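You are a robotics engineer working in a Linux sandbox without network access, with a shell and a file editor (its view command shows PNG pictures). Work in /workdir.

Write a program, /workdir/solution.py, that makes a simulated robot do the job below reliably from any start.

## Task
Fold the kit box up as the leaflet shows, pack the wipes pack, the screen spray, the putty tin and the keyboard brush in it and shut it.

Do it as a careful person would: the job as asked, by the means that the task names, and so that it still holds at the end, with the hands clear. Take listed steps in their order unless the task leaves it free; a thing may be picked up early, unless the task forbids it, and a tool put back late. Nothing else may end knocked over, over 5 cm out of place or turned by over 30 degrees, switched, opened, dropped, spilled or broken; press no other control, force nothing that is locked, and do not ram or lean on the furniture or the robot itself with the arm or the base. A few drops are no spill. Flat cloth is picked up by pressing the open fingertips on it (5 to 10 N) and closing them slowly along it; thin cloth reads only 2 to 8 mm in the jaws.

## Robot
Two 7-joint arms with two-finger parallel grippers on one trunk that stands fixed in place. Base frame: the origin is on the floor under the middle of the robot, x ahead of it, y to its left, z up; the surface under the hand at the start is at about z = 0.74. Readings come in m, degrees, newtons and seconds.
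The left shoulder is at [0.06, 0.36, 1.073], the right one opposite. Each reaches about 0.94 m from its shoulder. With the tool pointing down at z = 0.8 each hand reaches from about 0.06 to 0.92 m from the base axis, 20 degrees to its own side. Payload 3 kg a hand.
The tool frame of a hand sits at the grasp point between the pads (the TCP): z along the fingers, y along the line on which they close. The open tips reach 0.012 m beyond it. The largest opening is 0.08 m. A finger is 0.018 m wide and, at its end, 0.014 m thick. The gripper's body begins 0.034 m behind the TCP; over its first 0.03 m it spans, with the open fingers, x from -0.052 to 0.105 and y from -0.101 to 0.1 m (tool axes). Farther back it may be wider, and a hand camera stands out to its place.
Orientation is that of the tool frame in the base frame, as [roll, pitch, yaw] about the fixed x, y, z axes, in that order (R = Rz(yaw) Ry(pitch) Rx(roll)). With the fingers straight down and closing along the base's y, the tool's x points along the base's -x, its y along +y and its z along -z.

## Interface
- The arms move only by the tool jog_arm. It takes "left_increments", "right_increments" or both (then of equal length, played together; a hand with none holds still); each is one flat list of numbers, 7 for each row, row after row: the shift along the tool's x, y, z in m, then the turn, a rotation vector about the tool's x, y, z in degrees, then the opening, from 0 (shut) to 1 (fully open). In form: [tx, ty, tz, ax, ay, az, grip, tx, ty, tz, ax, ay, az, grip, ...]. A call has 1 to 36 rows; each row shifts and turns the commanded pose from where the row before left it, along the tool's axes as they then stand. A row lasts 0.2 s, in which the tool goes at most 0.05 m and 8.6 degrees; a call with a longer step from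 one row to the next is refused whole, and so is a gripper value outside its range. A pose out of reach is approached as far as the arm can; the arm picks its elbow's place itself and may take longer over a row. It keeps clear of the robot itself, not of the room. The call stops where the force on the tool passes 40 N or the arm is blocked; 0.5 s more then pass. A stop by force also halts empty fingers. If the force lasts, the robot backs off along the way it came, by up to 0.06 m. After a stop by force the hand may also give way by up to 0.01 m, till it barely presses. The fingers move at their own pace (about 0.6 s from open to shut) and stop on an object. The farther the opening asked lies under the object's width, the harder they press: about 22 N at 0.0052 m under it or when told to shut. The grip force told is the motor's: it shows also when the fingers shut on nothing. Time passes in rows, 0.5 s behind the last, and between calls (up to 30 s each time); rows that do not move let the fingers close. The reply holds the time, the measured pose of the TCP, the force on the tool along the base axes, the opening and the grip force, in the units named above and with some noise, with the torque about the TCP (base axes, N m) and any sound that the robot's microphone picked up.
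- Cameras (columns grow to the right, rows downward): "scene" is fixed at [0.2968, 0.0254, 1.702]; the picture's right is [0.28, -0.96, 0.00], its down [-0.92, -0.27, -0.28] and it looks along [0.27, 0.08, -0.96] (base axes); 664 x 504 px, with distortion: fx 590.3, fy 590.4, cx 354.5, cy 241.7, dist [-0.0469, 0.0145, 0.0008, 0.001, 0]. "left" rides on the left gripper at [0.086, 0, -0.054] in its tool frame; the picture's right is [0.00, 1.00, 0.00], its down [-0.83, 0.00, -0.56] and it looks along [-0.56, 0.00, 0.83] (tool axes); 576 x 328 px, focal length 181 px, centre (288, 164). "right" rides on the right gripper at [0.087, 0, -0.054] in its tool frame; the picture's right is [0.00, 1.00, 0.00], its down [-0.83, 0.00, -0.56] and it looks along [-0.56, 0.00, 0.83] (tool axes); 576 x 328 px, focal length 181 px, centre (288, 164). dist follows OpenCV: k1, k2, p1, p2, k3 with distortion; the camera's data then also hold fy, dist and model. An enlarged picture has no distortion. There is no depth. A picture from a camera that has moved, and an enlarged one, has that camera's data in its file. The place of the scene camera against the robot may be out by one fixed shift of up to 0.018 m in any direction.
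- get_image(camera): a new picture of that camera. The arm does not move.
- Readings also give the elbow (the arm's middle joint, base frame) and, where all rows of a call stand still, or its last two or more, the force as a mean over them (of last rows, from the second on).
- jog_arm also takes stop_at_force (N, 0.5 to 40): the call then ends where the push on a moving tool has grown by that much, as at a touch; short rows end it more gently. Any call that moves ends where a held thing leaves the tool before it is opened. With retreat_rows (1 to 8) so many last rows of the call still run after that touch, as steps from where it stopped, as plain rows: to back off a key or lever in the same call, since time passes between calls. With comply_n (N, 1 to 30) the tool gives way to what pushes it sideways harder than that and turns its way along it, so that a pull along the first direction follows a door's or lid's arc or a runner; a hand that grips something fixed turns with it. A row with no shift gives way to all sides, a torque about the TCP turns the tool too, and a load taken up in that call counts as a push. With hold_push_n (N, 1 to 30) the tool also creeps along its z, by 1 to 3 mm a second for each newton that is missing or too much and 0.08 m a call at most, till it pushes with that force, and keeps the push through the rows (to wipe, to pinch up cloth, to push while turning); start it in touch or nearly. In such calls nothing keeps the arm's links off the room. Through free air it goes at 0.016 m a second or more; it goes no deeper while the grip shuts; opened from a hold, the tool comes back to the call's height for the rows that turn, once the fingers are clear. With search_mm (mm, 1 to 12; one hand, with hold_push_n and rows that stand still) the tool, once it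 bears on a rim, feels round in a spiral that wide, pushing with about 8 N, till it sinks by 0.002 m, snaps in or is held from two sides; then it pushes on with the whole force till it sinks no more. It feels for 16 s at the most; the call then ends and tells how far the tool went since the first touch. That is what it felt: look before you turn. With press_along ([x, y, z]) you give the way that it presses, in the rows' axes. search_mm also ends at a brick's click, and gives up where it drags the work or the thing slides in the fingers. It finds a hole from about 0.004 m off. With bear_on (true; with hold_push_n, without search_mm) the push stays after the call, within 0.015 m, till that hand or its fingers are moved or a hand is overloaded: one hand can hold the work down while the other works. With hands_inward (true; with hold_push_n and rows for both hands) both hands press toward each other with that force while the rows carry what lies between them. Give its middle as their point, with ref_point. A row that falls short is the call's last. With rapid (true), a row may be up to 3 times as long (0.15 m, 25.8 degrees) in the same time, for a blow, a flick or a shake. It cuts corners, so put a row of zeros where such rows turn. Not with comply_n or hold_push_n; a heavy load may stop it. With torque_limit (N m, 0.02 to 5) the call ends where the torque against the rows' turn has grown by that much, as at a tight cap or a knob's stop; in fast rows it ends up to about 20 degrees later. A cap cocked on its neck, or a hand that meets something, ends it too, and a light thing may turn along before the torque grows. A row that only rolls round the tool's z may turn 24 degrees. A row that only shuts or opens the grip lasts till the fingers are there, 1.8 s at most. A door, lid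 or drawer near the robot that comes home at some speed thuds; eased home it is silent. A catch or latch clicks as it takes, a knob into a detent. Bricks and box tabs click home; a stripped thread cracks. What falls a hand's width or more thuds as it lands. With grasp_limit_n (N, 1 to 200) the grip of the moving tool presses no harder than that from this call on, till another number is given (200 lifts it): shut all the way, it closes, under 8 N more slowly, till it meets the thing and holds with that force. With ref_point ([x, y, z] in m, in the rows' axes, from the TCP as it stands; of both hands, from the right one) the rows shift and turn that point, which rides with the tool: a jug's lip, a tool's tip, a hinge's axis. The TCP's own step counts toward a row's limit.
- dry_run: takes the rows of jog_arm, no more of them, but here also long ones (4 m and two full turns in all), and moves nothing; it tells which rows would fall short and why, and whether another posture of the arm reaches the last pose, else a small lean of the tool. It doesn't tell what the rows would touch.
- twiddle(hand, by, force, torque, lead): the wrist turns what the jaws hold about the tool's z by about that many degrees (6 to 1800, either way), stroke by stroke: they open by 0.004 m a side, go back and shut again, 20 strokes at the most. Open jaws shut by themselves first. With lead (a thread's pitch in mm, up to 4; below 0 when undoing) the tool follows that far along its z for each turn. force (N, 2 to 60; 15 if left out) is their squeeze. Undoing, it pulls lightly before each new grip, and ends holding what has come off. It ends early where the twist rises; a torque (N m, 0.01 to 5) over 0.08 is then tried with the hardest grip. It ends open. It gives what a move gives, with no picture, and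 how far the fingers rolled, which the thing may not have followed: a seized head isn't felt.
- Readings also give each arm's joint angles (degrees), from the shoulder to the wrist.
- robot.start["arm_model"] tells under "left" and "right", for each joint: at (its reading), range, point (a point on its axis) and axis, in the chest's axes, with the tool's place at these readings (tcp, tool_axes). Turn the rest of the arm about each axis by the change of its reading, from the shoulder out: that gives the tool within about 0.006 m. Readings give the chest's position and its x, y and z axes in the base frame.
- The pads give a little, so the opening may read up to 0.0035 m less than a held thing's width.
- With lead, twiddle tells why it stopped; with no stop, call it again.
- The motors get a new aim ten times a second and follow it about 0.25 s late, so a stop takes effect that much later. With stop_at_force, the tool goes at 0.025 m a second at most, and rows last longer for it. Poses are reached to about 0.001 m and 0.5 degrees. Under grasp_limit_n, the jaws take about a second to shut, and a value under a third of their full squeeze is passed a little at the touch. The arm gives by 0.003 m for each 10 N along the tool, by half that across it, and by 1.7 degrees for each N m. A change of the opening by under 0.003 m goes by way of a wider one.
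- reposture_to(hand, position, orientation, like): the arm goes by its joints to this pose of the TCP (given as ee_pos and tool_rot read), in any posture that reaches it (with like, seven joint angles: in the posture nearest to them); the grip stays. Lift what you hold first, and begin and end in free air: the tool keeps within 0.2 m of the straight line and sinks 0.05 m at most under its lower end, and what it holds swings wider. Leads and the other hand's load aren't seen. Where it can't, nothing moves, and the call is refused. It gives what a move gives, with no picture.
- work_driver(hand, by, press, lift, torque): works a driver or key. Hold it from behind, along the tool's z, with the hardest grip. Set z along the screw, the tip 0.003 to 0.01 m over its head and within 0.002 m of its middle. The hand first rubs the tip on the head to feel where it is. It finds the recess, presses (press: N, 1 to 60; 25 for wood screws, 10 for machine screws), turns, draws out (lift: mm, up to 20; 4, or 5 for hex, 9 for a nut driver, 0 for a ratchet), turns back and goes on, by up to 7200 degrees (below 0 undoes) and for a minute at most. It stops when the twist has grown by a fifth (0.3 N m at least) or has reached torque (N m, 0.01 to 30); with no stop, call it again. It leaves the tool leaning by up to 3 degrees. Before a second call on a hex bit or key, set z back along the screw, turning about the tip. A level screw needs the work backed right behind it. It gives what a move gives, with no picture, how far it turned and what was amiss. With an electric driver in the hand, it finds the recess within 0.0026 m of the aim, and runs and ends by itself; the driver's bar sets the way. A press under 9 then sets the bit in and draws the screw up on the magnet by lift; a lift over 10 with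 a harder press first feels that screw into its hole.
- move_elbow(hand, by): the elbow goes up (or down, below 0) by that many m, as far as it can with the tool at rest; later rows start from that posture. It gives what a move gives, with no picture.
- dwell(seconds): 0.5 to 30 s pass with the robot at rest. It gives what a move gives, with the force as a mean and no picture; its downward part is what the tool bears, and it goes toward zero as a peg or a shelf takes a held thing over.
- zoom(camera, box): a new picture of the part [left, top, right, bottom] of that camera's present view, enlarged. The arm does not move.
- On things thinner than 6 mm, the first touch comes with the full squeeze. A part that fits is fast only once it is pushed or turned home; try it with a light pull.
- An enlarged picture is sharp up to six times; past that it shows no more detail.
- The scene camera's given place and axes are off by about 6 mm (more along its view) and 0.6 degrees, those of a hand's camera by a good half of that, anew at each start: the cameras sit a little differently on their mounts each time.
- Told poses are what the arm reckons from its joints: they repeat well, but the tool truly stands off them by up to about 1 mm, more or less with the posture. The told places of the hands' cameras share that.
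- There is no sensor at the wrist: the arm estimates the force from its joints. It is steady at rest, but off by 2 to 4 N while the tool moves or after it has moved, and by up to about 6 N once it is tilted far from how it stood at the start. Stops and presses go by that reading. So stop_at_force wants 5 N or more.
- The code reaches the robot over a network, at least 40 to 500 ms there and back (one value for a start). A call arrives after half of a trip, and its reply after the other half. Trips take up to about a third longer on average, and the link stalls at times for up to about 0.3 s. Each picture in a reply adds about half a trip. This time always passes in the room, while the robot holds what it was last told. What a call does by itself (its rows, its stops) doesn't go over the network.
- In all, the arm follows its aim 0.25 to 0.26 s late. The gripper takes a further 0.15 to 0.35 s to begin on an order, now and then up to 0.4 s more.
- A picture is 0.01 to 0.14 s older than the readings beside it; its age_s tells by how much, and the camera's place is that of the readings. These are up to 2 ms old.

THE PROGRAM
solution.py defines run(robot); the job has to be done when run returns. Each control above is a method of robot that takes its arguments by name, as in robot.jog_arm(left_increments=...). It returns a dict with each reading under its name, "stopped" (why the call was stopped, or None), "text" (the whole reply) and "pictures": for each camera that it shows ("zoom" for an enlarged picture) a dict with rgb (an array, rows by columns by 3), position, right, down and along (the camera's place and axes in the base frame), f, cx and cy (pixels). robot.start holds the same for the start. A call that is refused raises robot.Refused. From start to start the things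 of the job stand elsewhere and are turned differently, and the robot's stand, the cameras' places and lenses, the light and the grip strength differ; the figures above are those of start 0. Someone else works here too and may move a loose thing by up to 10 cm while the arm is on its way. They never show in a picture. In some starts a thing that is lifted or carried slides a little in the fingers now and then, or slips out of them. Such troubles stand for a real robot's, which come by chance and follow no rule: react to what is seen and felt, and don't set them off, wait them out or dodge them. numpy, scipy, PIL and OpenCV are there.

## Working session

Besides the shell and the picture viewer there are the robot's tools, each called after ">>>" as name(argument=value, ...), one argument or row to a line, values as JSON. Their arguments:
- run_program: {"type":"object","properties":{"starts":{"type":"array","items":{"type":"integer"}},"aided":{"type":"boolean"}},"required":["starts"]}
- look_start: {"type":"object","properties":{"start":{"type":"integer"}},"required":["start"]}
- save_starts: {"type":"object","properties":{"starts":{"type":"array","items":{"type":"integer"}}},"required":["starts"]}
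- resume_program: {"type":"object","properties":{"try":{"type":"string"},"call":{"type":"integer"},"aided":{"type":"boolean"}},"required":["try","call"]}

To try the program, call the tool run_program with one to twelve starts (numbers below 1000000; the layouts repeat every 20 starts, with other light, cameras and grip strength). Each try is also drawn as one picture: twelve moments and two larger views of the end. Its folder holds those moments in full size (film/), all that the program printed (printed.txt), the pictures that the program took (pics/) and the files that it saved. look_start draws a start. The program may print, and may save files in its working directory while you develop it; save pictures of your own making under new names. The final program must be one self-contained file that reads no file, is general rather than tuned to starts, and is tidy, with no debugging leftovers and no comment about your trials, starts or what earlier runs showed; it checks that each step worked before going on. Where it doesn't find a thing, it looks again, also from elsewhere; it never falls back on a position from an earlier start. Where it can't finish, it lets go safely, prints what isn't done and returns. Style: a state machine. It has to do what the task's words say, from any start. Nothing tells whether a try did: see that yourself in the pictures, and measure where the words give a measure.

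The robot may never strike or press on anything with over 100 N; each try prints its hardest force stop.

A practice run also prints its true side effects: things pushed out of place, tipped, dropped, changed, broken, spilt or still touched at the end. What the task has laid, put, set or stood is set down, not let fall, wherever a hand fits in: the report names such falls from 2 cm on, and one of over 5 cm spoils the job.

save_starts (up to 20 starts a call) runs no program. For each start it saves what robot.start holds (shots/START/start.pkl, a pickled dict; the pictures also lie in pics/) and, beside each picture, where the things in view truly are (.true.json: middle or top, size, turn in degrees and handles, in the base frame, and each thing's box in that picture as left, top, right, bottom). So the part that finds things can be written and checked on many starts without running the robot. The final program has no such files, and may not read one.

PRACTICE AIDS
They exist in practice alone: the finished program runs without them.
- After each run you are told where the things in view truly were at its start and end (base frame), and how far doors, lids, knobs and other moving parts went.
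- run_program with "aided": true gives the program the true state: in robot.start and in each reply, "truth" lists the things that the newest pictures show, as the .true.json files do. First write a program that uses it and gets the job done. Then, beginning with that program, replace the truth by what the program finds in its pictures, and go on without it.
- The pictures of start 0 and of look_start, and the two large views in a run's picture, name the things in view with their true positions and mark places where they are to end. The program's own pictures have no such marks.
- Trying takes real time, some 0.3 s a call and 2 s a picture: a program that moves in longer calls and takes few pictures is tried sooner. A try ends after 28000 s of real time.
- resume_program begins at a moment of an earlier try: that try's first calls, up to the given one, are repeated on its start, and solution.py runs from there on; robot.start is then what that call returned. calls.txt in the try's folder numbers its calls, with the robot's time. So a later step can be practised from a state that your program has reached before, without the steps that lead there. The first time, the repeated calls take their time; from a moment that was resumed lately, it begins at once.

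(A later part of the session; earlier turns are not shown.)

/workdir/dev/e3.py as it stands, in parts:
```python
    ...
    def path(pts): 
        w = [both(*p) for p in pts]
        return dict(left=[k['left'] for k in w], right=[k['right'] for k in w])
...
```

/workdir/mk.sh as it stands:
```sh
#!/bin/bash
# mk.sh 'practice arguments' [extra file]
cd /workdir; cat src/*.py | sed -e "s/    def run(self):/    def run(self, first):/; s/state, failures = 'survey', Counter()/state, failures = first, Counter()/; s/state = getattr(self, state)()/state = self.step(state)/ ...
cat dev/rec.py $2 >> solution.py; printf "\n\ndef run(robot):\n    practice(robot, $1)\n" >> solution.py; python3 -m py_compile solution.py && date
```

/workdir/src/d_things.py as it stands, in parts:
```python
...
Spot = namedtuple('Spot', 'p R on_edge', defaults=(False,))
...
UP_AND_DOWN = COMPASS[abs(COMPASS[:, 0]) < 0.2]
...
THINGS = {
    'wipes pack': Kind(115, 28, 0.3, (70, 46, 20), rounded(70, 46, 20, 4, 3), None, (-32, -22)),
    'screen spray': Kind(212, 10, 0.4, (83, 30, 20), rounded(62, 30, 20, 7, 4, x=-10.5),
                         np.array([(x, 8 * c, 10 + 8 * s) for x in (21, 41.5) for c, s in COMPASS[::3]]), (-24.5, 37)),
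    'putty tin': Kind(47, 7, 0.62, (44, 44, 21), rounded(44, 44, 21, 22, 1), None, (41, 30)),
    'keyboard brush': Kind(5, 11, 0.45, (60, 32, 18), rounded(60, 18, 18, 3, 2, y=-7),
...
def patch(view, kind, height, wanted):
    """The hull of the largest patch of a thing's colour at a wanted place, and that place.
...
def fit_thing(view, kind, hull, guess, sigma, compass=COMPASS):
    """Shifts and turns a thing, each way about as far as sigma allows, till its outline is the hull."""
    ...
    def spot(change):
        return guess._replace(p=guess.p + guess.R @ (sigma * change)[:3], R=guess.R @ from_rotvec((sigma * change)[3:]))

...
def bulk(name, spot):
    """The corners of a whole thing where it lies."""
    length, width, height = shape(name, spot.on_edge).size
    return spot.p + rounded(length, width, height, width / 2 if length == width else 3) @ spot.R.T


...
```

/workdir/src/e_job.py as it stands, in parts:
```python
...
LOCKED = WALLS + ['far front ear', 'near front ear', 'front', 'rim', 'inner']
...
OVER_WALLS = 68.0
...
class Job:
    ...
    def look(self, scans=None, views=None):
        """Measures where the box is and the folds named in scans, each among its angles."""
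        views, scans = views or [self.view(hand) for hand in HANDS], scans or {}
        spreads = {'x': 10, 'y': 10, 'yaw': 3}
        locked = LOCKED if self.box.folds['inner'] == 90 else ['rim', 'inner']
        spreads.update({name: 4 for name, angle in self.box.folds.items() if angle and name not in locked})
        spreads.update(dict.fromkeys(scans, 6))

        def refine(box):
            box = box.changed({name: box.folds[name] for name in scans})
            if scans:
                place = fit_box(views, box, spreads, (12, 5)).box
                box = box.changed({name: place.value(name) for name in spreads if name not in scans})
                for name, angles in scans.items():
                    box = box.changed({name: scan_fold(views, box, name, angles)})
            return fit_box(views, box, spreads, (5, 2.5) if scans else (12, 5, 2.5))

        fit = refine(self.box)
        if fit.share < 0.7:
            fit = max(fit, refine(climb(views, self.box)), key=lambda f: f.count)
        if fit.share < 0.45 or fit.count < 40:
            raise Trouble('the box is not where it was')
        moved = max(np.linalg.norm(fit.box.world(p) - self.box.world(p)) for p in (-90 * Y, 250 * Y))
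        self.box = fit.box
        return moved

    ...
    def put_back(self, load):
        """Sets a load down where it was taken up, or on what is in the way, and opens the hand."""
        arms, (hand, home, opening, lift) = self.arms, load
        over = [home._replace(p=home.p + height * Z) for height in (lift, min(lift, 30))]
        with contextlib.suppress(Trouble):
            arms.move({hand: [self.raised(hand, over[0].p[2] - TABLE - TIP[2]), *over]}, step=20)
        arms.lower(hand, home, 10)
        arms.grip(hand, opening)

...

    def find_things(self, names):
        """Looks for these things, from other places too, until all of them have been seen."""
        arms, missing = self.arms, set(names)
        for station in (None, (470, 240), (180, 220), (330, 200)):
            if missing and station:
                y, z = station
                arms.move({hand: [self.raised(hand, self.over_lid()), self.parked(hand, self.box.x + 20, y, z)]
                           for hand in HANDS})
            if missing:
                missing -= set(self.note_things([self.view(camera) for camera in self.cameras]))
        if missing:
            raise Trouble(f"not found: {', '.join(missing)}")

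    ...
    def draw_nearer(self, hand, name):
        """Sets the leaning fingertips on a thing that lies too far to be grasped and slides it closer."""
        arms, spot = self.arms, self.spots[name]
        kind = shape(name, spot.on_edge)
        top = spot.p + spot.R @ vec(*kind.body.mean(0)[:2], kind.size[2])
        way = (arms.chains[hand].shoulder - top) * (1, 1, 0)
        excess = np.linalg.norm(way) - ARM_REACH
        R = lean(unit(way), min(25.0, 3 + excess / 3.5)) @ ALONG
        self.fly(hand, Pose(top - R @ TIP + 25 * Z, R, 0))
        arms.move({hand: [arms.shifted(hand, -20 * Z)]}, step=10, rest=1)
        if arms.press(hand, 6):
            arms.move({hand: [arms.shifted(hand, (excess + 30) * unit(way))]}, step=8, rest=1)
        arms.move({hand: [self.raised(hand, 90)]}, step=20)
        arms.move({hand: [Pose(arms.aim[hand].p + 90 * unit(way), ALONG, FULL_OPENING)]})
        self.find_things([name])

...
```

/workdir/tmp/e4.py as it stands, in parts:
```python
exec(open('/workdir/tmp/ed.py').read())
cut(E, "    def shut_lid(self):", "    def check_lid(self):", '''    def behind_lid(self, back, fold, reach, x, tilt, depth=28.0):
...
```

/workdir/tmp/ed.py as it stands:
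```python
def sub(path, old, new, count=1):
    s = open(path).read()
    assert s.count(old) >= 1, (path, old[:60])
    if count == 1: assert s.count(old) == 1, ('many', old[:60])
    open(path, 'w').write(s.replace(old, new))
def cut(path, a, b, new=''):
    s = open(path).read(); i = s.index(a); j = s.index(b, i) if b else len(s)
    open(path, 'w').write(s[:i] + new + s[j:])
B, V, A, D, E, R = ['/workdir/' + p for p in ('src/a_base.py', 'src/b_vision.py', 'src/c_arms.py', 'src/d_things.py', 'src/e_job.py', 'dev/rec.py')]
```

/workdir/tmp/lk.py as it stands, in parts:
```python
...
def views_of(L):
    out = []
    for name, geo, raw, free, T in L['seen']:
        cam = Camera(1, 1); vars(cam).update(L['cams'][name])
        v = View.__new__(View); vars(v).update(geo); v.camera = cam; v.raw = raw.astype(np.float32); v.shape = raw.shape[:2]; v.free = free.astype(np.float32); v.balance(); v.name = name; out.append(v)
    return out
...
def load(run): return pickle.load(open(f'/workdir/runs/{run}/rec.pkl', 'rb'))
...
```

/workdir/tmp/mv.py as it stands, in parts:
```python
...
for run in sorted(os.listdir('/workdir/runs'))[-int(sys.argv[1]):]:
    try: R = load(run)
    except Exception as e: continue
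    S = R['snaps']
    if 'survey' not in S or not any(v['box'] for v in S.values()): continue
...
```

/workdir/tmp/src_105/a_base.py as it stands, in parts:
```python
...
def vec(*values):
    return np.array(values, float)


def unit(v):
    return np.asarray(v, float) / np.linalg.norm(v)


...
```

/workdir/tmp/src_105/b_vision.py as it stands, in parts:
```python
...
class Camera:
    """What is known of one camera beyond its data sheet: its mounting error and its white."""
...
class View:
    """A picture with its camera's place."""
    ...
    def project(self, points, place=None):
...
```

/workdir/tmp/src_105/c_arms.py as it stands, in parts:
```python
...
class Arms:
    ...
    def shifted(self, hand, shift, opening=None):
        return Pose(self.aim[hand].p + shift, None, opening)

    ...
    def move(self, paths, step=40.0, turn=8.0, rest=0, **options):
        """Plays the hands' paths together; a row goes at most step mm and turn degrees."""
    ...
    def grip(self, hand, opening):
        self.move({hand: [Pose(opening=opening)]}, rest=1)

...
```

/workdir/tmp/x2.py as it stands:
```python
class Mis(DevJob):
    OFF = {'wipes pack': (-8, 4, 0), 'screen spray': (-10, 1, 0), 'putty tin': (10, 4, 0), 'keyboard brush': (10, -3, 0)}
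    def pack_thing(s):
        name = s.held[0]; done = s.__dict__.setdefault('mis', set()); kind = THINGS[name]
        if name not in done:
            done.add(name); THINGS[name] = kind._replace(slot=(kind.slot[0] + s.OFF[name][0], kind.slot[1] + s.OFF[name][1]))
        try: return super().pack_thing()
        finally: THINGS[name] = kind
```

View /workdir/tmp/a.png

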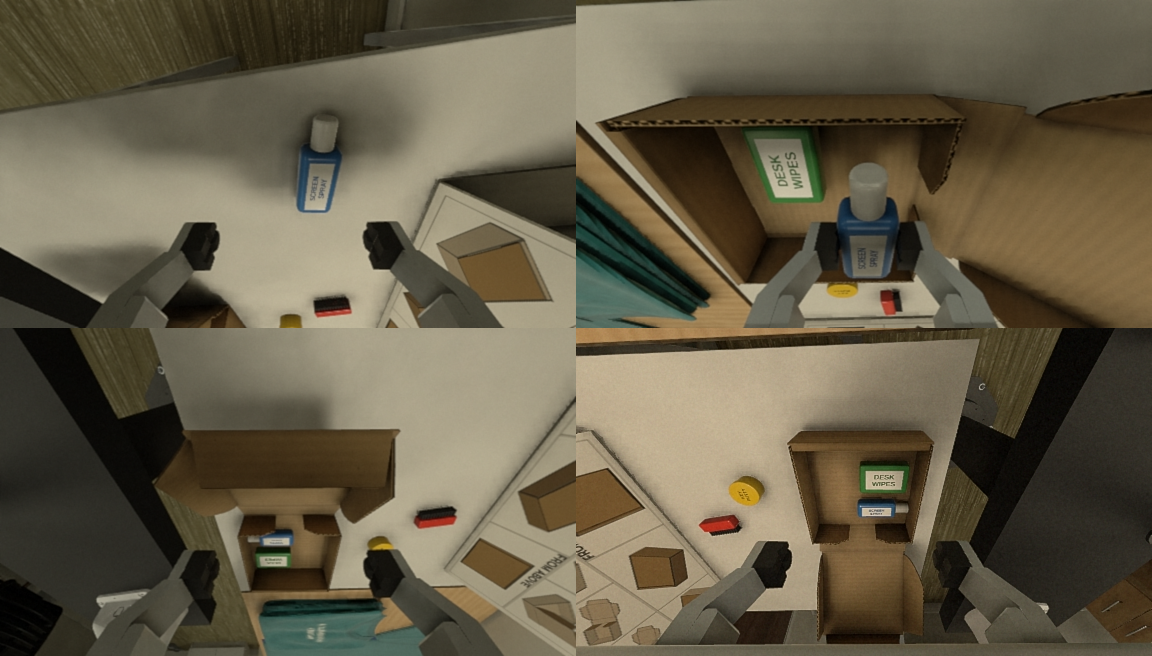

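```bash
cd /workdir && sed -n 1,60p src/b_vision.py && cat runs/106_start105/pics/400_left.json && cat tmp/ih2.py | head -40
```

```text
# ------------------------------------------------------------------------------------ vision

def sample(image, uv):
    uv = uv.astype(np.float32)
    return cv2.remap(image, uv[..., 0], uv[..., 1], cv2.INTER_LINEAR)


def square(size):
    return np.ones((size, size), np.uint8)


class Camera:
    """What is known of one camera beyond its data sheet: its mounting error and its white."""

    def __init__(self, shift_sigma, turn_sigma):
        self.sigma = vec(shift_sigma, shift_sigma, 2 * shift_sigma, *[turn_sigma] * 3)
        self.mount = np.zeros(6)
        self.white = None


class View:
    """A picture with its camera's place."""

    def __init__(self, picture, camera, robot_parts=()):
        self.camera = camera
        self.told = (np.array(picture['position']) * 1000,
                     np.column_stack([picture[axis] for axis in ('right', 'down', 'along')]))
        self.focal = vec(picture['f'], picture.get('fy') or picture['f'])
        self.centre = vec(picture['cx'], picture['cy']) - 0.5
        self.dist = picture.get('dist')
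        self.raw = cv2.GaussianBlur(picture['rgb'].astype(np.float32), (0, 0), 0.7)
        self.shape = self.raw.shape[:2]
        self.free = self.mask_robot(robot_parts)
        if camera.white is None:
            camera.white = self.guess_white()
        self.balance()

    def guess_white(self):
        """The colour of the table: that of the bright pixels which are least tinged."""
        pixels = self.raw[::3, ::3].reshape(-1, 3) + 1
        pixels = pixels[pixels.min(1) > np.percentile(pixels.min(1), 85)]
        tinge = pixels[:, 0] / pixels[:, 2]
        white = np.median(pixels[tinge <= np.percentile(tinge, 60)], axis=0)
        return white / white[1]

    def balance(self):
        """Derives the measures of how much each pixel looks like card."""
        self.rgb = self.raw / self.camera.white.astype(np.float32)
        r, g, b = np.moveaxis(self.rgb + 4, 2, 0)
        self.brown, self.green = r - g, g
        red, yellow = np.log(r / g), np.log(g / b)
        card = np.minimum((red - 0.085) / 0.03, (yellow - 0.11) / 0.05)
        card = np.minimum(card, np.minimum((0.42 - red) / 0.05, (0.8 - yellow) / 0.1))
        self.card = np.clip(card, -1, 1) * self.free * np.clip((g - 15) / 15, 0, 1)

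    def place(self, mount=None):
        mount = self.camera.mount if mount is None else mount
        p, R = self.told
{"position": [0.3141, -0.0745, 0.8735], "right": [0.0349, 0.9994, 0.0026], "down": [0.827, -0.0303, 0.5615], "along": [0.5612, -0.0174, -0.8275], "f": 181.2, "cx": 288.0, "cy": 164.0, "age_s": 0.122}exec(open('/workdir/tmp/lk.py').read().split("if __name__")[0])
R = load(sys.argv[1]); first = min(v['n'] for v in R['snaps'].values()); name = sys.argv[2]; ims = []
for n in map(int, sys.argv[3:]):
    _, x, truth = [v for v in R['views'] if v[0] == n][0]
    v = views_of(dict(seen=[x], cams=R['snaps']['end']['cameras']))[0]; h = x[0]; kind = THINGS[name]
    rep = [c[2] for c in R['calls'][:n - first] if h + '_ee_pos' in c[2]][-1]; tp = np.array(rep[h + '_ee_pos']) * 1000
    t = [t for t in truth if t['name'] == name][0]; c = np.array(t['centre']) * 1000
    hull, _ = patch(v, kind, OVER_WALLS, lambda p: np.linalg.norm(p - tp) < 60)
    im = cv2.resize(np.clip(v.rgb[..., ::-1] * 1.5, 0, 255).astype('u1'), None, fx=4, fy=4, interpolation=cv2.INTER_CUBIC)
    def dr(uv, col): cv2.polylines(im, [cv2.convexHull(np.int32(((uv + .5) * 4 - .5) * 8))], True, col, 1, cv2.LINE_AA, 3)
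    best = None
    for flip in ((90, 270) if 'spray' in name else (0, 180)):
        S = Spot(c - kind.size[2] / 2 * Z, rot(Z, (0 if 'tin' in name else t['yaw']) + flip)); f = fit_thing(v, kind, hull, S, vec(6, 0, 2, 0, 0, 0), UP_AND_DOWN)
        if best is None or f.miss < best[1].miss: best = S, f
    S, f = best
    print(n, h, 'tcp', tp, 'true', c, 'fit', bulk(name, f.spot).mean(0), to_rotvec(S.R.T @ f.spot.R), f.miss)
    dr(hull, (255, 255, 255)); dr(v.project(S.p + kind.body @ S.R.T), (0, 255, 0)); dr(v.project(f.spot.p + kind.body @ f.spot.R.T), (255, 255, 0))
    ims.append(im[550:1200, 850:1450])
cv2.imwrite('/workdir/tmp/a.png', np.hstack(ims))
```

```bash
cd /workdir && cat > tmp/ih3.py <<'EOF'
import sys, json; sys.path.insert(0, '/workdir')
exec(''.join(open(f'/workdir/src/{n}.py').read() for n in ('a_base', 'b_vision', 'c_arms', 'd_things', 'e_job')))
from PIL import Image
np.set_printoptions(precision=1, suppress=True)
def pic(path):
    d = json.load(open(path + '.json')); d['rgb'] = np.array(Image.open(path + '.png').convert('RGB')); return d
cam = Camera(2.5, 0.3); View(pic('/workdir/runs/106_start105/pics/409_left'), cam)
v = View(pic('/workdir/runs/106_start105/pics/400_left'), cam)
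p, Rc = v.told
Ct = np.column_stack([(0, 1, 0), (-0.83, 0, -0.56), (-0.56, 0, 0.83)]); Rt = Rc @ np.linalg.inv(Ct); tp = p - Rt @ (86, 0, -54)
print(tp, Rt)
name = 'screen spray'; kind = THINGS[name]
hull, _ = patch(v, kind, OVER_WALLS, lambda p: np.linalg.norm(p - tp) < 60)
im = cv2.resize(np.clip(v.rgb[..., ::-1] * 1.5, 0, 255).astype('u1'), None, fx=4, fy=4, interpolation=cv2.INTER_CUBIC)
def dr(uv, col): cv2.polylines(im, [cv2.convexHull(np.int32(((uv + .5) * 4 - .5) * 8))], True, col, 1, cv2.LINE_AA, 3)
G = Spot(tp + Rt @ (0, 0, 19), Rt @ np.diag([1., -1, -1]))
f = fit_thing(v, kind, hull, G, vec(6, 0, 2, 0, 0, 0), UP_AND_DOWN)
print(Rt.T @ (f.spot.p - G.p), f.miss)
dr(hull, (255, 255, 255)); dr(v.project(G.p + kind.body @ G.R.T), (0, 255, 0)); dr(v.project(f.spot.p + kind.body @ f.spot.R.T), (255, 255, 0)); dr(v.project(f.spot.p + kind.trim @ f.spot.R.T), (255, 255, 0))
cv2.imwrite('/workdir/tmp/a.png', im[550:1200, 850:1450])
EOF
python3 tmp/ih3.py
```

```text
[400.1 -77.4 819.8] [[-1.  0.  0.]
 [ 0.  1.  0.]
 [-0.  0. -1.]]
[-6.1  0.   4.1] 0.4217229355335438
```

View /workdir/tmp/a.png

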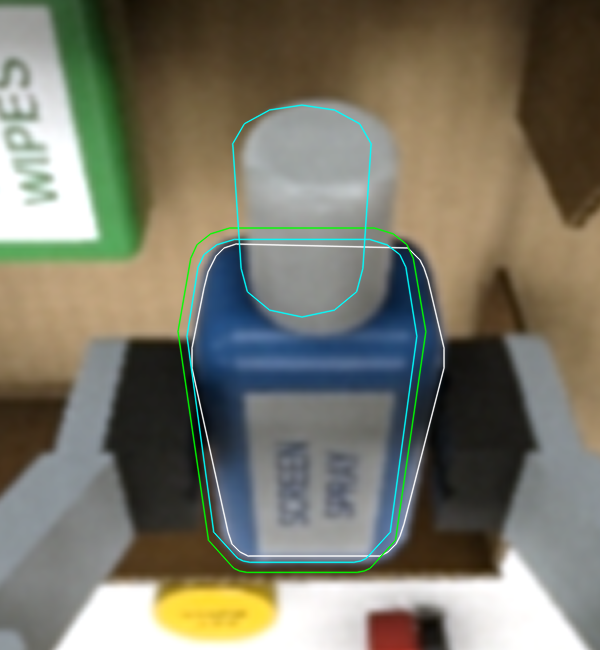

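```bash
cd /workdir && cat tmp/ih.py; sed -n 1,30p tmp/lk.py; ls -d runs/*/ | while read r; do [ -f $r/rec.pkl ] && echo -n "$(basename $r) "; done | tr ' ' '\n' | tail -75 | tr '\n' ' '
```

```text
exec(open('/workdir/tmp/lk.py').read().split("if __name__")[0])
R = load(sys.argv[1]); first = min(v['n'] for v in R['snaps'].values())
print({k: v['n'] for k, v in R['snaps'].items()})
print({n: c['mount'] for n, c in R['snaps']['end']['cameras'].items()})
for i, (n, kw, rep) in enumerate(R['calls'], first + 1):
    if int(sys.argv[2]) <= i <= int(sys.argv[3]):
        T = {t['name']: t for t in rep.get('truth') or []}; t = T.get(sys.argv[4]); h = sys.argv[5]
        print(i, n, *((np.array(rep[h + '_ee_pos']) * 1000, rep[h + '_tool_rot'], rep[h + '_width'], rep[h + '_ft_force']) if h + '_ee_pos' in rep else ()), *((np.array(t['centre']) * 1000, t['yaw'], t['tilt']) if t else ()))
"""lk.py RUN look_index [redo]: draws the stored looks"""
import pickle, sys, time, glob
exec(''.join(open(f).read() for f in sorted(glob.glob('/workdir/src/*.py'))))
np.set_printoptions(precision=1, suppress=True, linewidth=200)
def draw(view, box, k=2, matches=True, crop=True):
    im = cv2.resize(np.clip(view.rgb[..., ::-1] * (0.6 + 0.4 * view.free[..., None]), 0, 255).astype('u1'), None, fx=k, fy=k, interpolation=cv2.INTER_CUBIC)
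    for c in box.solids():
        uv = (view.project(c) + 0.5) * k - 0.5
        cv2.polylines(im, [cv2.convexHull(np.int32(np.clip(uv, -4000, 4000) * 8))], True, (255, 255, 0), 1, cv2.LINE_AA, 3)
    return im
def mkbox(b): return Box(b['x'], b['y'], b['yaw'], b['hand'], b['folds'])
def views_of(L):
    out = []
    for name, geo, raw, free, T in L['seen']:
        cam = Camera(1, 1); vars(cam).update(L['cams'][name])
        v = View.__new__(View); vars(v).update(geo); v.camera = cam; v.raw = raw.astype(np.float32); v.shape = raw.shape[:2]; v.free = free.astype(np.float32); v.balance(); v.name = name; out.append(v)
    return out
def truth_of(L):
    T = {}
    for x in L['seen']: T.update(x[4] or {})
    return T
def load(run): return pickle.load(open(f'/workdir/runs/{run}/rec.pkl', 'rb'))
if __name__ == '__main__':
    R = load(sys.argv[1]); L = [l for l in R['looks'] if l['n'] == int(sys.argv[2])][0]
    k = float(sys.argv[3]) if len(sys.argv) > 3 else 1.7
    cv2.imwrite('/workdir/tmp/a.png', np.vstack([draw(v, mkbox(L['after']), k) for v in views_of(L)]))
081_start3 081_start5 082_start0 082_start1 082_start12 082_start17 082_start3 082_start5 083_start1 083_start10 083_start12 083_start3 083_start5 083_start6 084_start12 084_start6 085_start10 085_start12 085_start3 085_start5 086_start10 086_start3 086_start5 087_start10 087_start2 087_start4 087_start7 088_start11 088_start13 088_start8 088_start9 089_start14 089_start15 089_start16 089_start18 089_start19 090_start18 091_start20 091_start21 091_start25 091_start34 091_start38 092_start34 093_start34 094_start34 095_start21 096_start21 097_start21 098_start21 099_start22 099_start23 099_start26 099_start32 099_start35 099_start37 100_start26 101_start40 101_start41 101_start44 101_start45 101_start47 101_start55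 105_start28 105_start29 105_start31 105_start33 105_start36 105_start39 105_start42 105_start43 105_start46 105_start50 105_start54 105_start58 109_start28 
```

```bash
cd /workdir && cat > tmp/ih4.py <<'EOF'
"""collects in-hand views with the truth"""
exec(open('/workdir/tmp/lk.py').read().split("if __name__")[0])
exec(open('/workdir/dev/rec.py').read().split('def seg_gap')[0])
def rich(o):
    if isinstance(o, tuple) and len(o) == 3 and isinstance(o[0], str) and o[0] == 'NT': return globals()[o[1]](*[rich(v) for v in o[2]])
    if isinstance(o, dict): return {k: rich(v) for k, v in o.items()}
    if isinstance(o, (list, tuple)): return type(o)(rich(v) for v in o)
    return o
out = []
for run in sorted(glob.glob('/workdir/runs/*/rec.pkl')):
    run = run.split('/')[-2]
    if run < '085': continue
    R = load(run); first = min(v['n'] for v in R['snaps'].values())
    for key, S in R['snaps'].items():
        if not key.startswith('pack_thing'): continue
        try: ex = rich(S['extra']); name, grip = ex['held']
        except Exception as e: continue
        vs = [v for v in R['views'] if S['n'] < v[0] <= S['n'] + 3]
        if not vs: continue
        n, x, truth = vs[0]; h = x[0]
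        rep = [c[2] for c in R['calls'][:n - first] if h + '_ee_pos' in c[2]][-1]
        t = [t for t in truth if t['name'] == name]
        if not t or rep[h + '_width'] < 0.02 or rep[h + '_width'] > 0.06: continue
        tool = (np.array(rep[h + '_ee_pos']) * 1000, Rotation.from_euler('xyz', rep[h + '_tool_rot'], degrees=True).as_matrix())
        out.append(dict(run=run, n=n, name=name, grip=tuple(grip), x=x[:4] + (None,), cams=S['cameras'], tool=tool, truth=t[0]))
pickle.dump(out, open('/workdir/tmp/inhand.pkl', 'wb')); print(len(out))
EOF
python3 tmp/ih4.py; cat > tmp/ih5.py <<'EOF'
exec(open('/workdir/tmp/lk.py').read().split("if __name__")[0])
rows = {}
for d in pickle.load(open('/workdir/tmp/inhand.pkl', 'rb')):
    v = views_of(dict(seen=[d['x']], cams=d['cams']))[0]; name = d['name']; kind = THINGS[name]; tp, tR = d['tool']; grip = Spot(*d['grip'])
    guess = Spot(tp + tR @ grip.p, tR @ grip.R)
    hull, _ = patch(v, kind, OVER_WALLS, lambda p: np.linalg.norm(p - tp) < 60)
    if hull is None: continue
    c = np.array(d['truth']['centre']) * 1000
    def err(s): return (tR.T @ (bulk(name, s).mean(0) - c))[[0, 2]]
    res = [err(guess)] + [err(fit_thing(v, kind, hull, guess, vec(6, 0, sz, 0, 0, 0), UP_AND_DOWN).spot) for sz in (2, 1, 0.3)]
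    rows.setdefault(name, []).append(np.r_[np.concatenate(res), d['truth']['tilt']])
    if abs(res[0]).max() > 3.5 or abs(res[1][0]) > 4: print(d['run'], d['n'], name, *res, d['truth']['tilt'])
for name, r in rows.items():
    r = np.array(r); print(name, len(r), 'mean', r.mean(0), 'sd', r.std(0), 'max', abs(r).max(0))
EOF
python3 tmp/ih5.py
```

```text
Traceback (most recent call last):
  File "/workdir/tmp/ih4.py", line 13, in <module>
    R = load(run); first = min(v['n'] for v in R['snaps'].values())
  File "<string>", line 22, in load
EOFError: Ran out of input
Traceback (most recent call last):
  File "/workdir/tmp/ih5.py", line 3, in <module>
    for d in pickle.load(open('/workdir/tmp/inhand.pkl', 'rb')):
                         ~~~~^^^^^^^^^^^^^^^^^^^^^^^^^^^^^^^^^
FileNotFoundError: [Errno 2] No such file or directory: '/workdir/tmp/inhand.pkl'
```

```bash
cd /workdir && sed -i "s/if run < '085': continue/if run < '085' or __import__('os').path.getsize(f'\/workdir\/runs\/{run}\/rec.pkl') < 1e5: continue/" tmp/ih4.py && python3 tmp/ih4.py && python3 tmp/ih5.py
```

```text
Traceback (most recent call last):
  File "/workdir/tmp/ih4.py", line 13, in <module>
    R = load(run); first = min(v['n'] for v in R['snaps'].values())
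  File "<string>", line 22, in load
EOFError: Ran out of input
```

```bash
cd /workdir && python3 - <<'EOF'
s = open('tmp/ih4.py').read()
s = s.replace("    R = load(run); first", "    try: R = load(run)\n    except Exception: print('bad', run); continue\n    first")
open('tmp/ih4.py', 'w').write(s)
EOF
python3 tmp/ih4.py && python3 tmp/ih5.py; df -h /workdir | tail -1
```

```text
bad 095_start21
199
085_start10 302 putty tin [2.  0.4] [ 4.2 -1. ] [ 3.6 -0.5] [2.7 0.3] 0
085_start3 276 putty tin [-3.6  0.9] [-1.9  0.1] [-2.3  0.4] [-2.8  0.8] 0
086_start3 278 putty tin [-3.7 -0.1] [-1.  -0.5] [-1.2 -0.3] [-1.4 -0.1] 0
087_start10 300 putty tin [2.3 0.3] [ 4.1 -0.6] [ 3.7 -0.3] [3.2 0.2] 0
087_start7 296 putty tin [-3.   4.9] [-1.1  0.3] [-1.9  0.9] [-5.8  4.7] 0
089_start16 312 screen spray [-3.2  0.9] [-4.9  1.9] [-4.5  1.6] [-3.8  1. ] 0
089_start18 300 putty tin [-9.2 11.5] [ 7.2 -5.4] [ 6.8 -5.1] [-9.2 11.3] 86
089_start18 327 putty tin [-10.1  11.4] [ 7.2 -5.6] [ 6.8 -5.3] [-9.2 11.2] 86
089_start18 354 putty tin [-9.2 11.4] [ 7.6 -5.5] [ 7.3 -5.2] [-8.8 11.2] 85
091_start25 308 putty tin [-3.7 -0.2] [-1.8 -0.4] [-1.9 -0.3] [-2.  -0.2] 0
099_start22 307 screen spray [ 0.5 -0. ] [-4.2  3. ] [-3.3  2.2] [-0.9  0.2] 0
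099_start35 341 putty tin [ 5.2 -0.7] [ 2.  -1.4] [ 1.5 -1. ] [ 1.2 -0.8] 0
105_start39 320 putty tin [ 0.6 -0.2] [ 4.4 -2.7] [ 3.5 -2. ] [ 1.7 -0.4] 0
105_start58 285 wipes pack [-1.8 -6.9] [-1.5 -1.9] [-1.  -2.4] [ 2.  -6.6] 1
keyboard brush 51 mean [ 0.4 -0.  -0.1  0.2 -0.   0.1  0.1  0.   0.4] sd [1.3 0.7 1.3 0.8 1.3 0.7 1.4 0.7 0.6] max [3.2 2.5 2.7 2.3 2.8 2.  3.3 2.4 2. ]
putty tin 55 mean [-1.1  0.7  1.3 -0.8  1.  -0.6 -0.2  0.7 11.3] sd [ 2.8  2.7  2.3  1.3  2.2  1.2  2.8  2.7 38. ] max [ 10.1  11.5   7.6   5.6   7.3   5.3   9.2  11.3 180. ]
screen spray 47 mean [-0.3 -0.1 -1.3  1.4 -0.9  1.   0.1  0.1  0.1] sd [1.1 0.6 1.3 0.8 1.1 0.7 1.1 0.5 0.4] max [3.2 1.9 4.9 3.3 4.5 2.6 3.8 1.9 1. ]
wipes pack 46 mean [ 0.  -0.3 -0.   0.   0.  -0.   0.2 -0.2  4. ] sd [ 1.2  1.2  1.   0.6  1.   0.6  1.1  1.1 26.2] max [  2.9   6.9   2.8   1.9   2.7   2.4   3.2   6.6 180. ]
/dev/vda        252G   11G   72G  13% /
```

```bash
cd /workdir && python3 - <<'EOF'
exec(open('/workdir/tmp/ed.py').read())
sub(E, "vec(6, 0, 2, 0, 0, 0), UP_AND_DOWN", "vec(6, 0, 1, 0, 0, 0), UP_AND_DOWN")
sub(E, "        locked = LOCKED if self.box.folds['inner'] == 90 else ['rim', 'inner']\n        spreads.update({name: 4 for name, angle in self.box.folds.items() if angle and name not in locked})",
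       "        kept = ['flap'] + (LOCKED if self.box.folds['inner'] == 90 else ['rim', 'inner'])\n        spreads.update({name: 4 for name, angle in self.box.folds.items() if angle and name not in kept})")
sub(E, """            arms.move({hand: [arms.shifted(hand, (excess + 30) * unit(way))]}, step=8, rest=1)
""", """            with contextlib.suppress(Trouble):
                arms.move({hand: [arms.shifted(hand, (excess + 30) * unit(way))]}, step=5, stop_at_force=15)
""")
EOF
cat runs/106_start10[0-9]/printed.txt | cut -c1-150; grep -h "== pick_thing" runs/*/log.txt | awk '{split($3,a,/[#-]/); if (a[3]-a[2] > 20) print}' | wc -l; for r in runs/09*/ runs/10[0-5]*/; do [ -f $r/log.txt ] && grep -H "== pick_thing" $r/log.txt | awk '{split($3,a,/[#-]/); if (a[3]-a[2] > 21) print}'; done | cut -c1-120
```

```text
pick thing: a move ended early: stopped in row 10 (right hand): the force on the tool passed its limit at 40 N (the readings are from after the stop);
crease lid flaps: a move ended early: stopped in row 3 (left hand): the force on the tool passed its limit at 40 N (the readings are from after the st
roll front wall: a move ended early: stopped in row 5 (left hand): the force on the tool passed its limit at 40 N (the readings are from after the sto
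pack thing: a move ended early: stopped in row 18 (left hand): the held thing left the tool; the commanded pose is now the measured one
check packing: not in its place: screen spray
pick thing: a finger landed on something beside the screen spray
take stock: a move ended early: out of reach
take stock: a move ended early: out of reach
take stock: a move ended early: out of reach
take stock: a move ended early: out of reach
not done: pick thing and the steps after it
18
runs/091_start21//log.txt:== pick_thing #273-297 t=493 gap 400('bar', 'bar') fmax 8 sw[54, 57]
runs/091_start21//log.txt:== pick_thing #352-377 t=619 gap 462('block', 'bar') fmax 5 sw[67, 59]
runs/099_start35//log.txt:== pick_thing #254-290 t=469 gap 401('bar', 'bar') fmax 9 sw[55, 54]
runs/101_start41//log.txt:== pick_thing #254-278 t=491 gap 470('block', 'bar') fmax 5 sw[61, 53]
runs/101_start41//log.txt:== pick_thing #335-358 t=624 gap 400('bar', 'bar') fmax 5 sw[68, 52]
runs/101_start44//log.txt:== pick_thing #339-362 t=580 gap 520('bar', 'block') fmax 6 sw[70, 51]
runs/101_start55//log.txt:== pick_thing #327-352 t=562 gap 462('bar', 'bar') fmax 7 sw[60, 52]
runs/105_start31//log.txt:== pick_thing #365-389 t=765 gap 390('bar', 'bar') fmax 7 sw[64, 56]
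```

```bash
cd /workdir && rm -rf tmp/src_110 && cp -r src tmp/src_110 && ./mk.sh "tries=10"
```

```text
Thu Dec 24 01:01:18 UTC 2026
```

>>> run_program(
  starts=[110,111,112,113,114,115,116,117,118,119,120,121],
  aided=true,
)

```text
start 110: the program ran to its end; ended at 621 s after 391 calls; force stops 0; side effects: none; picture: runs/110_start110/film.png
truly, at the start (base frame, m): kit box middle [0.39, -0.07, 0.741], turned 12.0 degrees; wipes pack middle [0.592, 0.093, 0.75], turned -163.0 degrees; kit box inside top [0.389, -0.068, 0.743], turned 12.0 degrees; screen spray middle [0.487, 0.263, 0.75], turned -12.0 degrees; putty tin middle [0.623, -0.226, 0.75], turned -169.0 degrees; keyboard brush middle [0.614, 0.019, 0.749], turned 170.0 degrees; box leaflet middle [0.788, 0.071, 0.873], turned -93.0 degrees; kit box right front ear middle [0.514, -0.156, 0.741], turned to -0.0 degrees (shut 90.0, open 0.0); kit box right lid wing middle [0.436, 0.161, 0.741], turned to 0.0 degrees (shut 90.0, open 0.0); folded teal t-shirt middle [0.464, -0.479, 0.769], turned -89.0 degrees; kit box inner wall middle [0.424, -0.23, 0.741], turned to 0.0 degrees (shut 90.0, open 0.0); kit box wall top middle [0.418, -0.203, 0.741], turned to -0.0 degrees (shut 90.0, open 0.0); folded teal t-shirt middle [0.469, -0.472, 0.75], turned -91.0 degrees; light switch rocker middle [0.985, 0.3, 1.143], turned to 7.0 degrees (shut -7.0, open 7.0); kit box front wall middle [0.412, -0.176, 0.741], turned to -0.0 degrees (shut 90.0, open 0.0); kit box right back ear middle [0.468, 0.058, 0.741], turned to 0.0 degrees (shut 90.0, open 0.0)
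truly, at the end (base frame, m): kit box inside top [0.486, -0.188, 0.743], turned -7.0 degrees; kit box wall top middle [0.476, -0.27, 0.791], turned to 88.5 degrees (shut 90.0, open 0.0); kit box lid middle [0.487, -0.185, 0.787], turned to 92.1 degrees (shut 90.0, open 0.0); kit box inner wall middle [0.477, -0.266, 0.766], turned to 90.7 degrees (shut 90.0, open 0.0); kit box front wall middle [0.476, -0.273, 0.766], turned to 89.4 degrees (shut 90.0, open 0.0); kit box left lid wing middle [0.412, -0.178, 0.768], turned to 87.8 degrees (shut 90.0, open 0.0); kit box right side middle [0.565, -0.2, 0.766], turned to 89.5 degrees (shut 90.0, open 0.0); kit box left side middle [0.408, -0.18, 0.766], turned to 89.5 degrees (shut 90.0, open 0.0); kit box back wall middle [0.497, -0.106, 0.766], turned to 90.4 degrees (shut 90.0, open 0.0); folded teal t-shirt middle [0.464, -0.479, 0.769], turned -89.0 degrees; folded teal t-shirt middle [0.469, -0.472, 0.75], turned -91.0 degrees; box leaflet middle [0.788, 0.071, 0.873], turned -93.0 degrees
truly, parts that move: kit box right front ear turns from 90 (shut) to 0 (open) degrees: -0 at the start, -39.3 to 140.6 on the way, 89.6 at the end; kit box right lid wing turns from 90 (shut) to 0 (open) degrees: 0 at the start, -0.1 to 172 on the way, 92 at the end; kit box inner wall turns from 90 (shut) to 0 (open) degrees: 0 at the start, 0 to 108.5 on the way, 90.7 at the end; kit box wall top turns from 90 (shut) to 0 (open) degrees: -0 at the start, -0 to 97.4 on the way, 88.5 at the end; light switch rocker turns from -7 (shut) to 7 (open) degrees: 7 at the start, 7 to 7 on the way, 7 at the end; kit box front wall turns from 90 (shut) to 0 (open) degrees: -0 at the start, -0 to 90.6 on the way, 89.4 at the end; kit box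 right back ear turns from 90 (shut) to 0 (open) degrees: 0 at the start, -39.8 to 171.2 on the way, 89.9 at the end; kit box lid flap turns from 90 (shut) to 0 (open) degrees: 0 at the start, 0 to 172 on the way, 97.8 at the end

su0 pb15 ssw28(gap14) fsw61 ffe75 sfw93 rfw110 lfw115 mr130 fbe146 slf165 clf215(gap18) rbw237 pt257 pt269 cp277 pt280 pt292 cp300 pt303 pt316 cp324 pt327 pt339 cp347 tts350 tw362 sl376 cl388

start 111: the program ran to its end; ended at 640 s after 408 calls; force stops 0; side effects: none; picture: runs/110_start111/film.png
truly, at the start (base frame, m): kit box middle [0.533, -0.03, 0.741], turned 18.0 degrees; wipes pack middle [0.704, 0.112, 0.75], turned 78.0 degrees; kit box inside top [0.532, -0.029, 0.743], turned 18.0 degrees; screen spray middle [0.809, 0.251, 0.75], turned 80.0 degrees; putty tin middle [0.741, -0.087, 0.75], turned 48.0 degrees; keyboard brush middle [0.762, 0.02, 0.749], turned 140.0 degrees; kit box left front ear middle [0.467, -0.166, 0.741], turned to -0.0 degrees (shut 90.0, open 0.0); kit box wall top middle [0.574, -0.161, 0.741], turned to -0.0 degrees (shut 90.0, open 0.0); kit box front wall middle [0.566, -0.134, 0.741], turned to -0.0 degrees (shut 90.0, open 0.0); kit box inner wall middle [0.583, -0.187, 0.741], turned to 0.0 degrees (shut 90.0, open 0.0); kit box left side middle [0.434, -0.062, 0.741], turned to -0.0 degrees (shut 90.0, open 0.0); kit box right front ear middle [0.665, -0.104, 0.741], turned to -0.0 degrees (shut 90.0, open 0.0); kit box right side middle [0.632, 0.001, 0.741], turned to -0.0 degrees (shut 90.0, open 0.0); kit box lid middle [0.469, 0.172, 0.741], turned to 0.0 degrees (shut 90.0, open 0.0); kit box right lid wing middle [0.557, 0.203, 0.741], turned to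 0.0 degrees (shut 90.0, open 0.0); kit box lid flap middle [0.439, 0.266, 0.741], turned to 0.0 degrees (shut 90.0, open 0.0)
truly, at the end (base frame, m): kit box inside top [0.537, -0.047, 0.743], turned -7.0 degrees; kit box wall top middle [0.527, -0.129, 0.791], turned to 88.2 degrees (shut 90.0, open 0.0); kit box lid middle [0.538, -0.044, 0.787], turned to 92.1 degrees (shut 90.0, open 0.0); kit box inner wall middle [0.527, -0.125, 0.767], turned to 91.0 degrees (shut 90.0, open 0.0); kit box front wall middle [0.526, -0.132, 0.766], turned to 89.4 degrees (shut 90.0, open 0.0); kit box left lid wing middle [0.463, -0.037, 0.768], turned to 87.8 degrees (shut 90.0, open 0.0); kit box left side middle [0.458, -0.038, 0.766], turned to 89.5 degrees (shut 90.0, open 0.0); kit box right side middle [0.616, -0.059, 0.766], turned to 89.5 degrees (shut 90.0, open 0.0); kit box back wall middle [0.548, 0.035, 0.766], turned to 90.3 degrees (shut 90.0, open 0.0); folded teal t-shirt middle [0.564, -0.429, 0.769], turned -89.0 degrees; folded teal t-shirt middle [0.569, -0.423, 0.75], turned -91.0 degrees; box leaflet middle [0.929, 0.001, 0.873], turned -89.0 degrees
truly, parts that move: kit box left front ear turns from 90 (shut) to 0 (open) degrees: -0 at the start, -27.2 to 142.8 on the way, 89.6 at the end; kit box wall top turns from 90 (shut) to 0 (open) degrees: -0 at the start, -0 to 93.2 on the way, 88.2 at the end; kit box front wall turns from 90 (shut) to 0 (open) degrees: -0 at the start, -0.1 to 90.9 on the way, 89.4 at the end; kit box inner wall turns from 90 (shut) to 0 (open) degrees: 0 at the start, 0 to 110.7 on the way, 91 at the end; kit box left side turns from 90 (shut) to 0 (open) degrees: -0 at the start, -0.1 to 147.6 on the way, 89.5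 at the end; kit box right front ear turns from 90 (shut) to 0 (open) degrees: -0 at the start, -50.1 to 139.7 on the way, 89.6 at the end; kit box right side turns from 90 (shut) to 0 (open) degrees: -0 at the start, -0 to 154.1 on the way, 89.5 at the end; kit box lid turns from 90 (shut) to 0 (open) degrees: 0 at the start, -2.1 to 92.1 on the way, 92.1 at the end

su0 pb15 ssw15 fsw53 ffe67 sfw85 rfw103 lfw109 mr135 fbe151 slf171 clf218(gap18) rbw243 pt263 pt275 cp283 pt286 pt298 cp306 pt309 pt321 cp329 pt332 pt355 cp363 tts366 tw378 sl392 cl405

start 112: the program ran to its end; ended at 664 s after 405 calls; force stops 0; side effects: none; picture: runs/110_start112/film.png
truly, at the start (base frame, m): kit box middle [0.458, 0.203, 0.741], turned 161.0 degrees; wipes pack middle [0.649, 0.096, 0.75], turned -141.0 degrees; kit box inside top [0.457, 0.202, 0.743], turned 161.0 degrees; screen spray middle [0.734, 0.301, 0.75], turned -113.0 degrees; putty tin middle [0.682, -0.08, 0.75], turned -61.0 degrees; keyboard brush middle [0.639, -0.176, 0.749], turned 162.0 degrees; kit box left lid wing middle [0.475, -0.031, 0.741], turned to 0.0 degrees (shut 90.0, open 0.0); kit box left back ear middle [0.52, 0.067, 0.741], turned to 0.0 degrees (shut 90.0, open 0.0); kit box lid flap middle [0.355, -0.091, 0.741], turned to 0.0 degrees (shut 90.0, open 0.0); kit box lid middle [0.388, 0.003, 0.741], turned to 0.0 degrees (shut 90.0, open 0.0); kit box right front ear middle [0.397, 0.341, 0.741], turned to -0.0 degrees (shut 90.0, open 0.0); kit box front wall middle [0.494, 0.306, 0.741], turned to -0.0 degrees (shut 90.0, open 0.0); kit box wall top middle [0.503, 0.332, 0.741], turned to -0.0 degrees (shut 90.0, open 0.0); kit box right side middle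 [0.36, 0.237, 0.741], turned to 0.0 degrees (shut 90.0, open 0.0); box leaflet middle [0.867, -0.002, 0.873], turned -82.0 degrees; kit box inner wall middle [0.512, 0.358, 0.741], turned to -0.0 degrees (shut 90.0, open 0.0)
truly, at the end (base frame, m): kit box inside top [0.5, 0.16, 0.743], turned -173.0 degrees; kit box wall top middle [0.489, 0.242, 0.791], turned to 88.3 degrees (shut 90.0, open 0.0); kit box lid middle [0.5, 0.157, 0.787], turned to 92.1 degrees (shut 90.0, open 0.0); kit box inner wall middle [0.49, 0.239, 0.767], turned to 90.9 degrees (shut 90.0, open 0.0); kit box front wall middle [0.489, 0.246, 0.766], turned to 89.4 degrees (shut 90.0, open 0.0); kit box right lid wing middle [0.425, 0.15, 0.768], turned to 87.8 degrees (shut 90.0, open 0.0); kit box right side middle [0.421, 0.152, 0.766], turned to 89.5 degrees (shut 90.0, open 0.0); kit box left side middle [0.578, 0.172, 0.766], turned to 89.5 degrees (shut 90.0, open 0.0); kit box back wall middle [0.51, 0.079, 0.766], turned to 90.4 degrees (shut 90.0, open 0.0); box leaflet middle [0.867, -0.002, 0.873], turned -82.0 degrees; folded teal t-shirt middle [0.513, -0.432, 0.769], turned -88.0 degrees; folded teal t-shirt middle [0.519, -0.425, 0.75], turned -91.0 degrees
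truly, parts that move: kit box left lid wing turns from 90 (shut) to 0 (open) degrees: 0 at the start, 0 to 172 on the way, 91.8 at the end; kit box left back ear turns from 90 (shut) to 0 (open) degrees: 0 at the start, -39.5 to 171.2 on the way, 84 at the end; kit box lid flap turns from 90 (shut) to 0 (open) degrees: 0 at the start, 0 to 172 on the way, 98.1 at the end; kit box lid turns from 90 (shut) to 0 (open) degrees: 0 at the start, -2.5 to 92.1 on the way, 92.1 at the end; kit box right front ear turns from 90 (shut) to 0 (open) degrees: -0 at the start, -45.6 to 141 on the way, 89.6 at the end; kit box front wall turns from 90 (shut) to 0 (open) degrees: -0 at the start, -0 to 90.5 on the way, 89.4 at the end; kit box wall top turns from 90 (shut) to 0 (open) degrees: -0 at the start, -0 to 97.4 on the way, 88.3 at the end; kit box right side turns from 90 (shut) to 0 (open) degrees: 0 at the start, -0.1 to 152.7 on the way, 89.5 at the end

su0 pb15 ssw38 fsw76 ffe90 sfw108 rfw124 lfw129 mr144 fbe160 slf179 clf229(gap17) rbw252 pt271 pt284 cp292 pt295 pt307 cp315 pt318 pt330 cp338 pt341 pt353 cp361 tts364 tw376 sl390 cl402

start 113: the program ran to its end; ended at 624 s after 388 calls; force stops 0; side effects: none; picture: runs/110_start113/film.png
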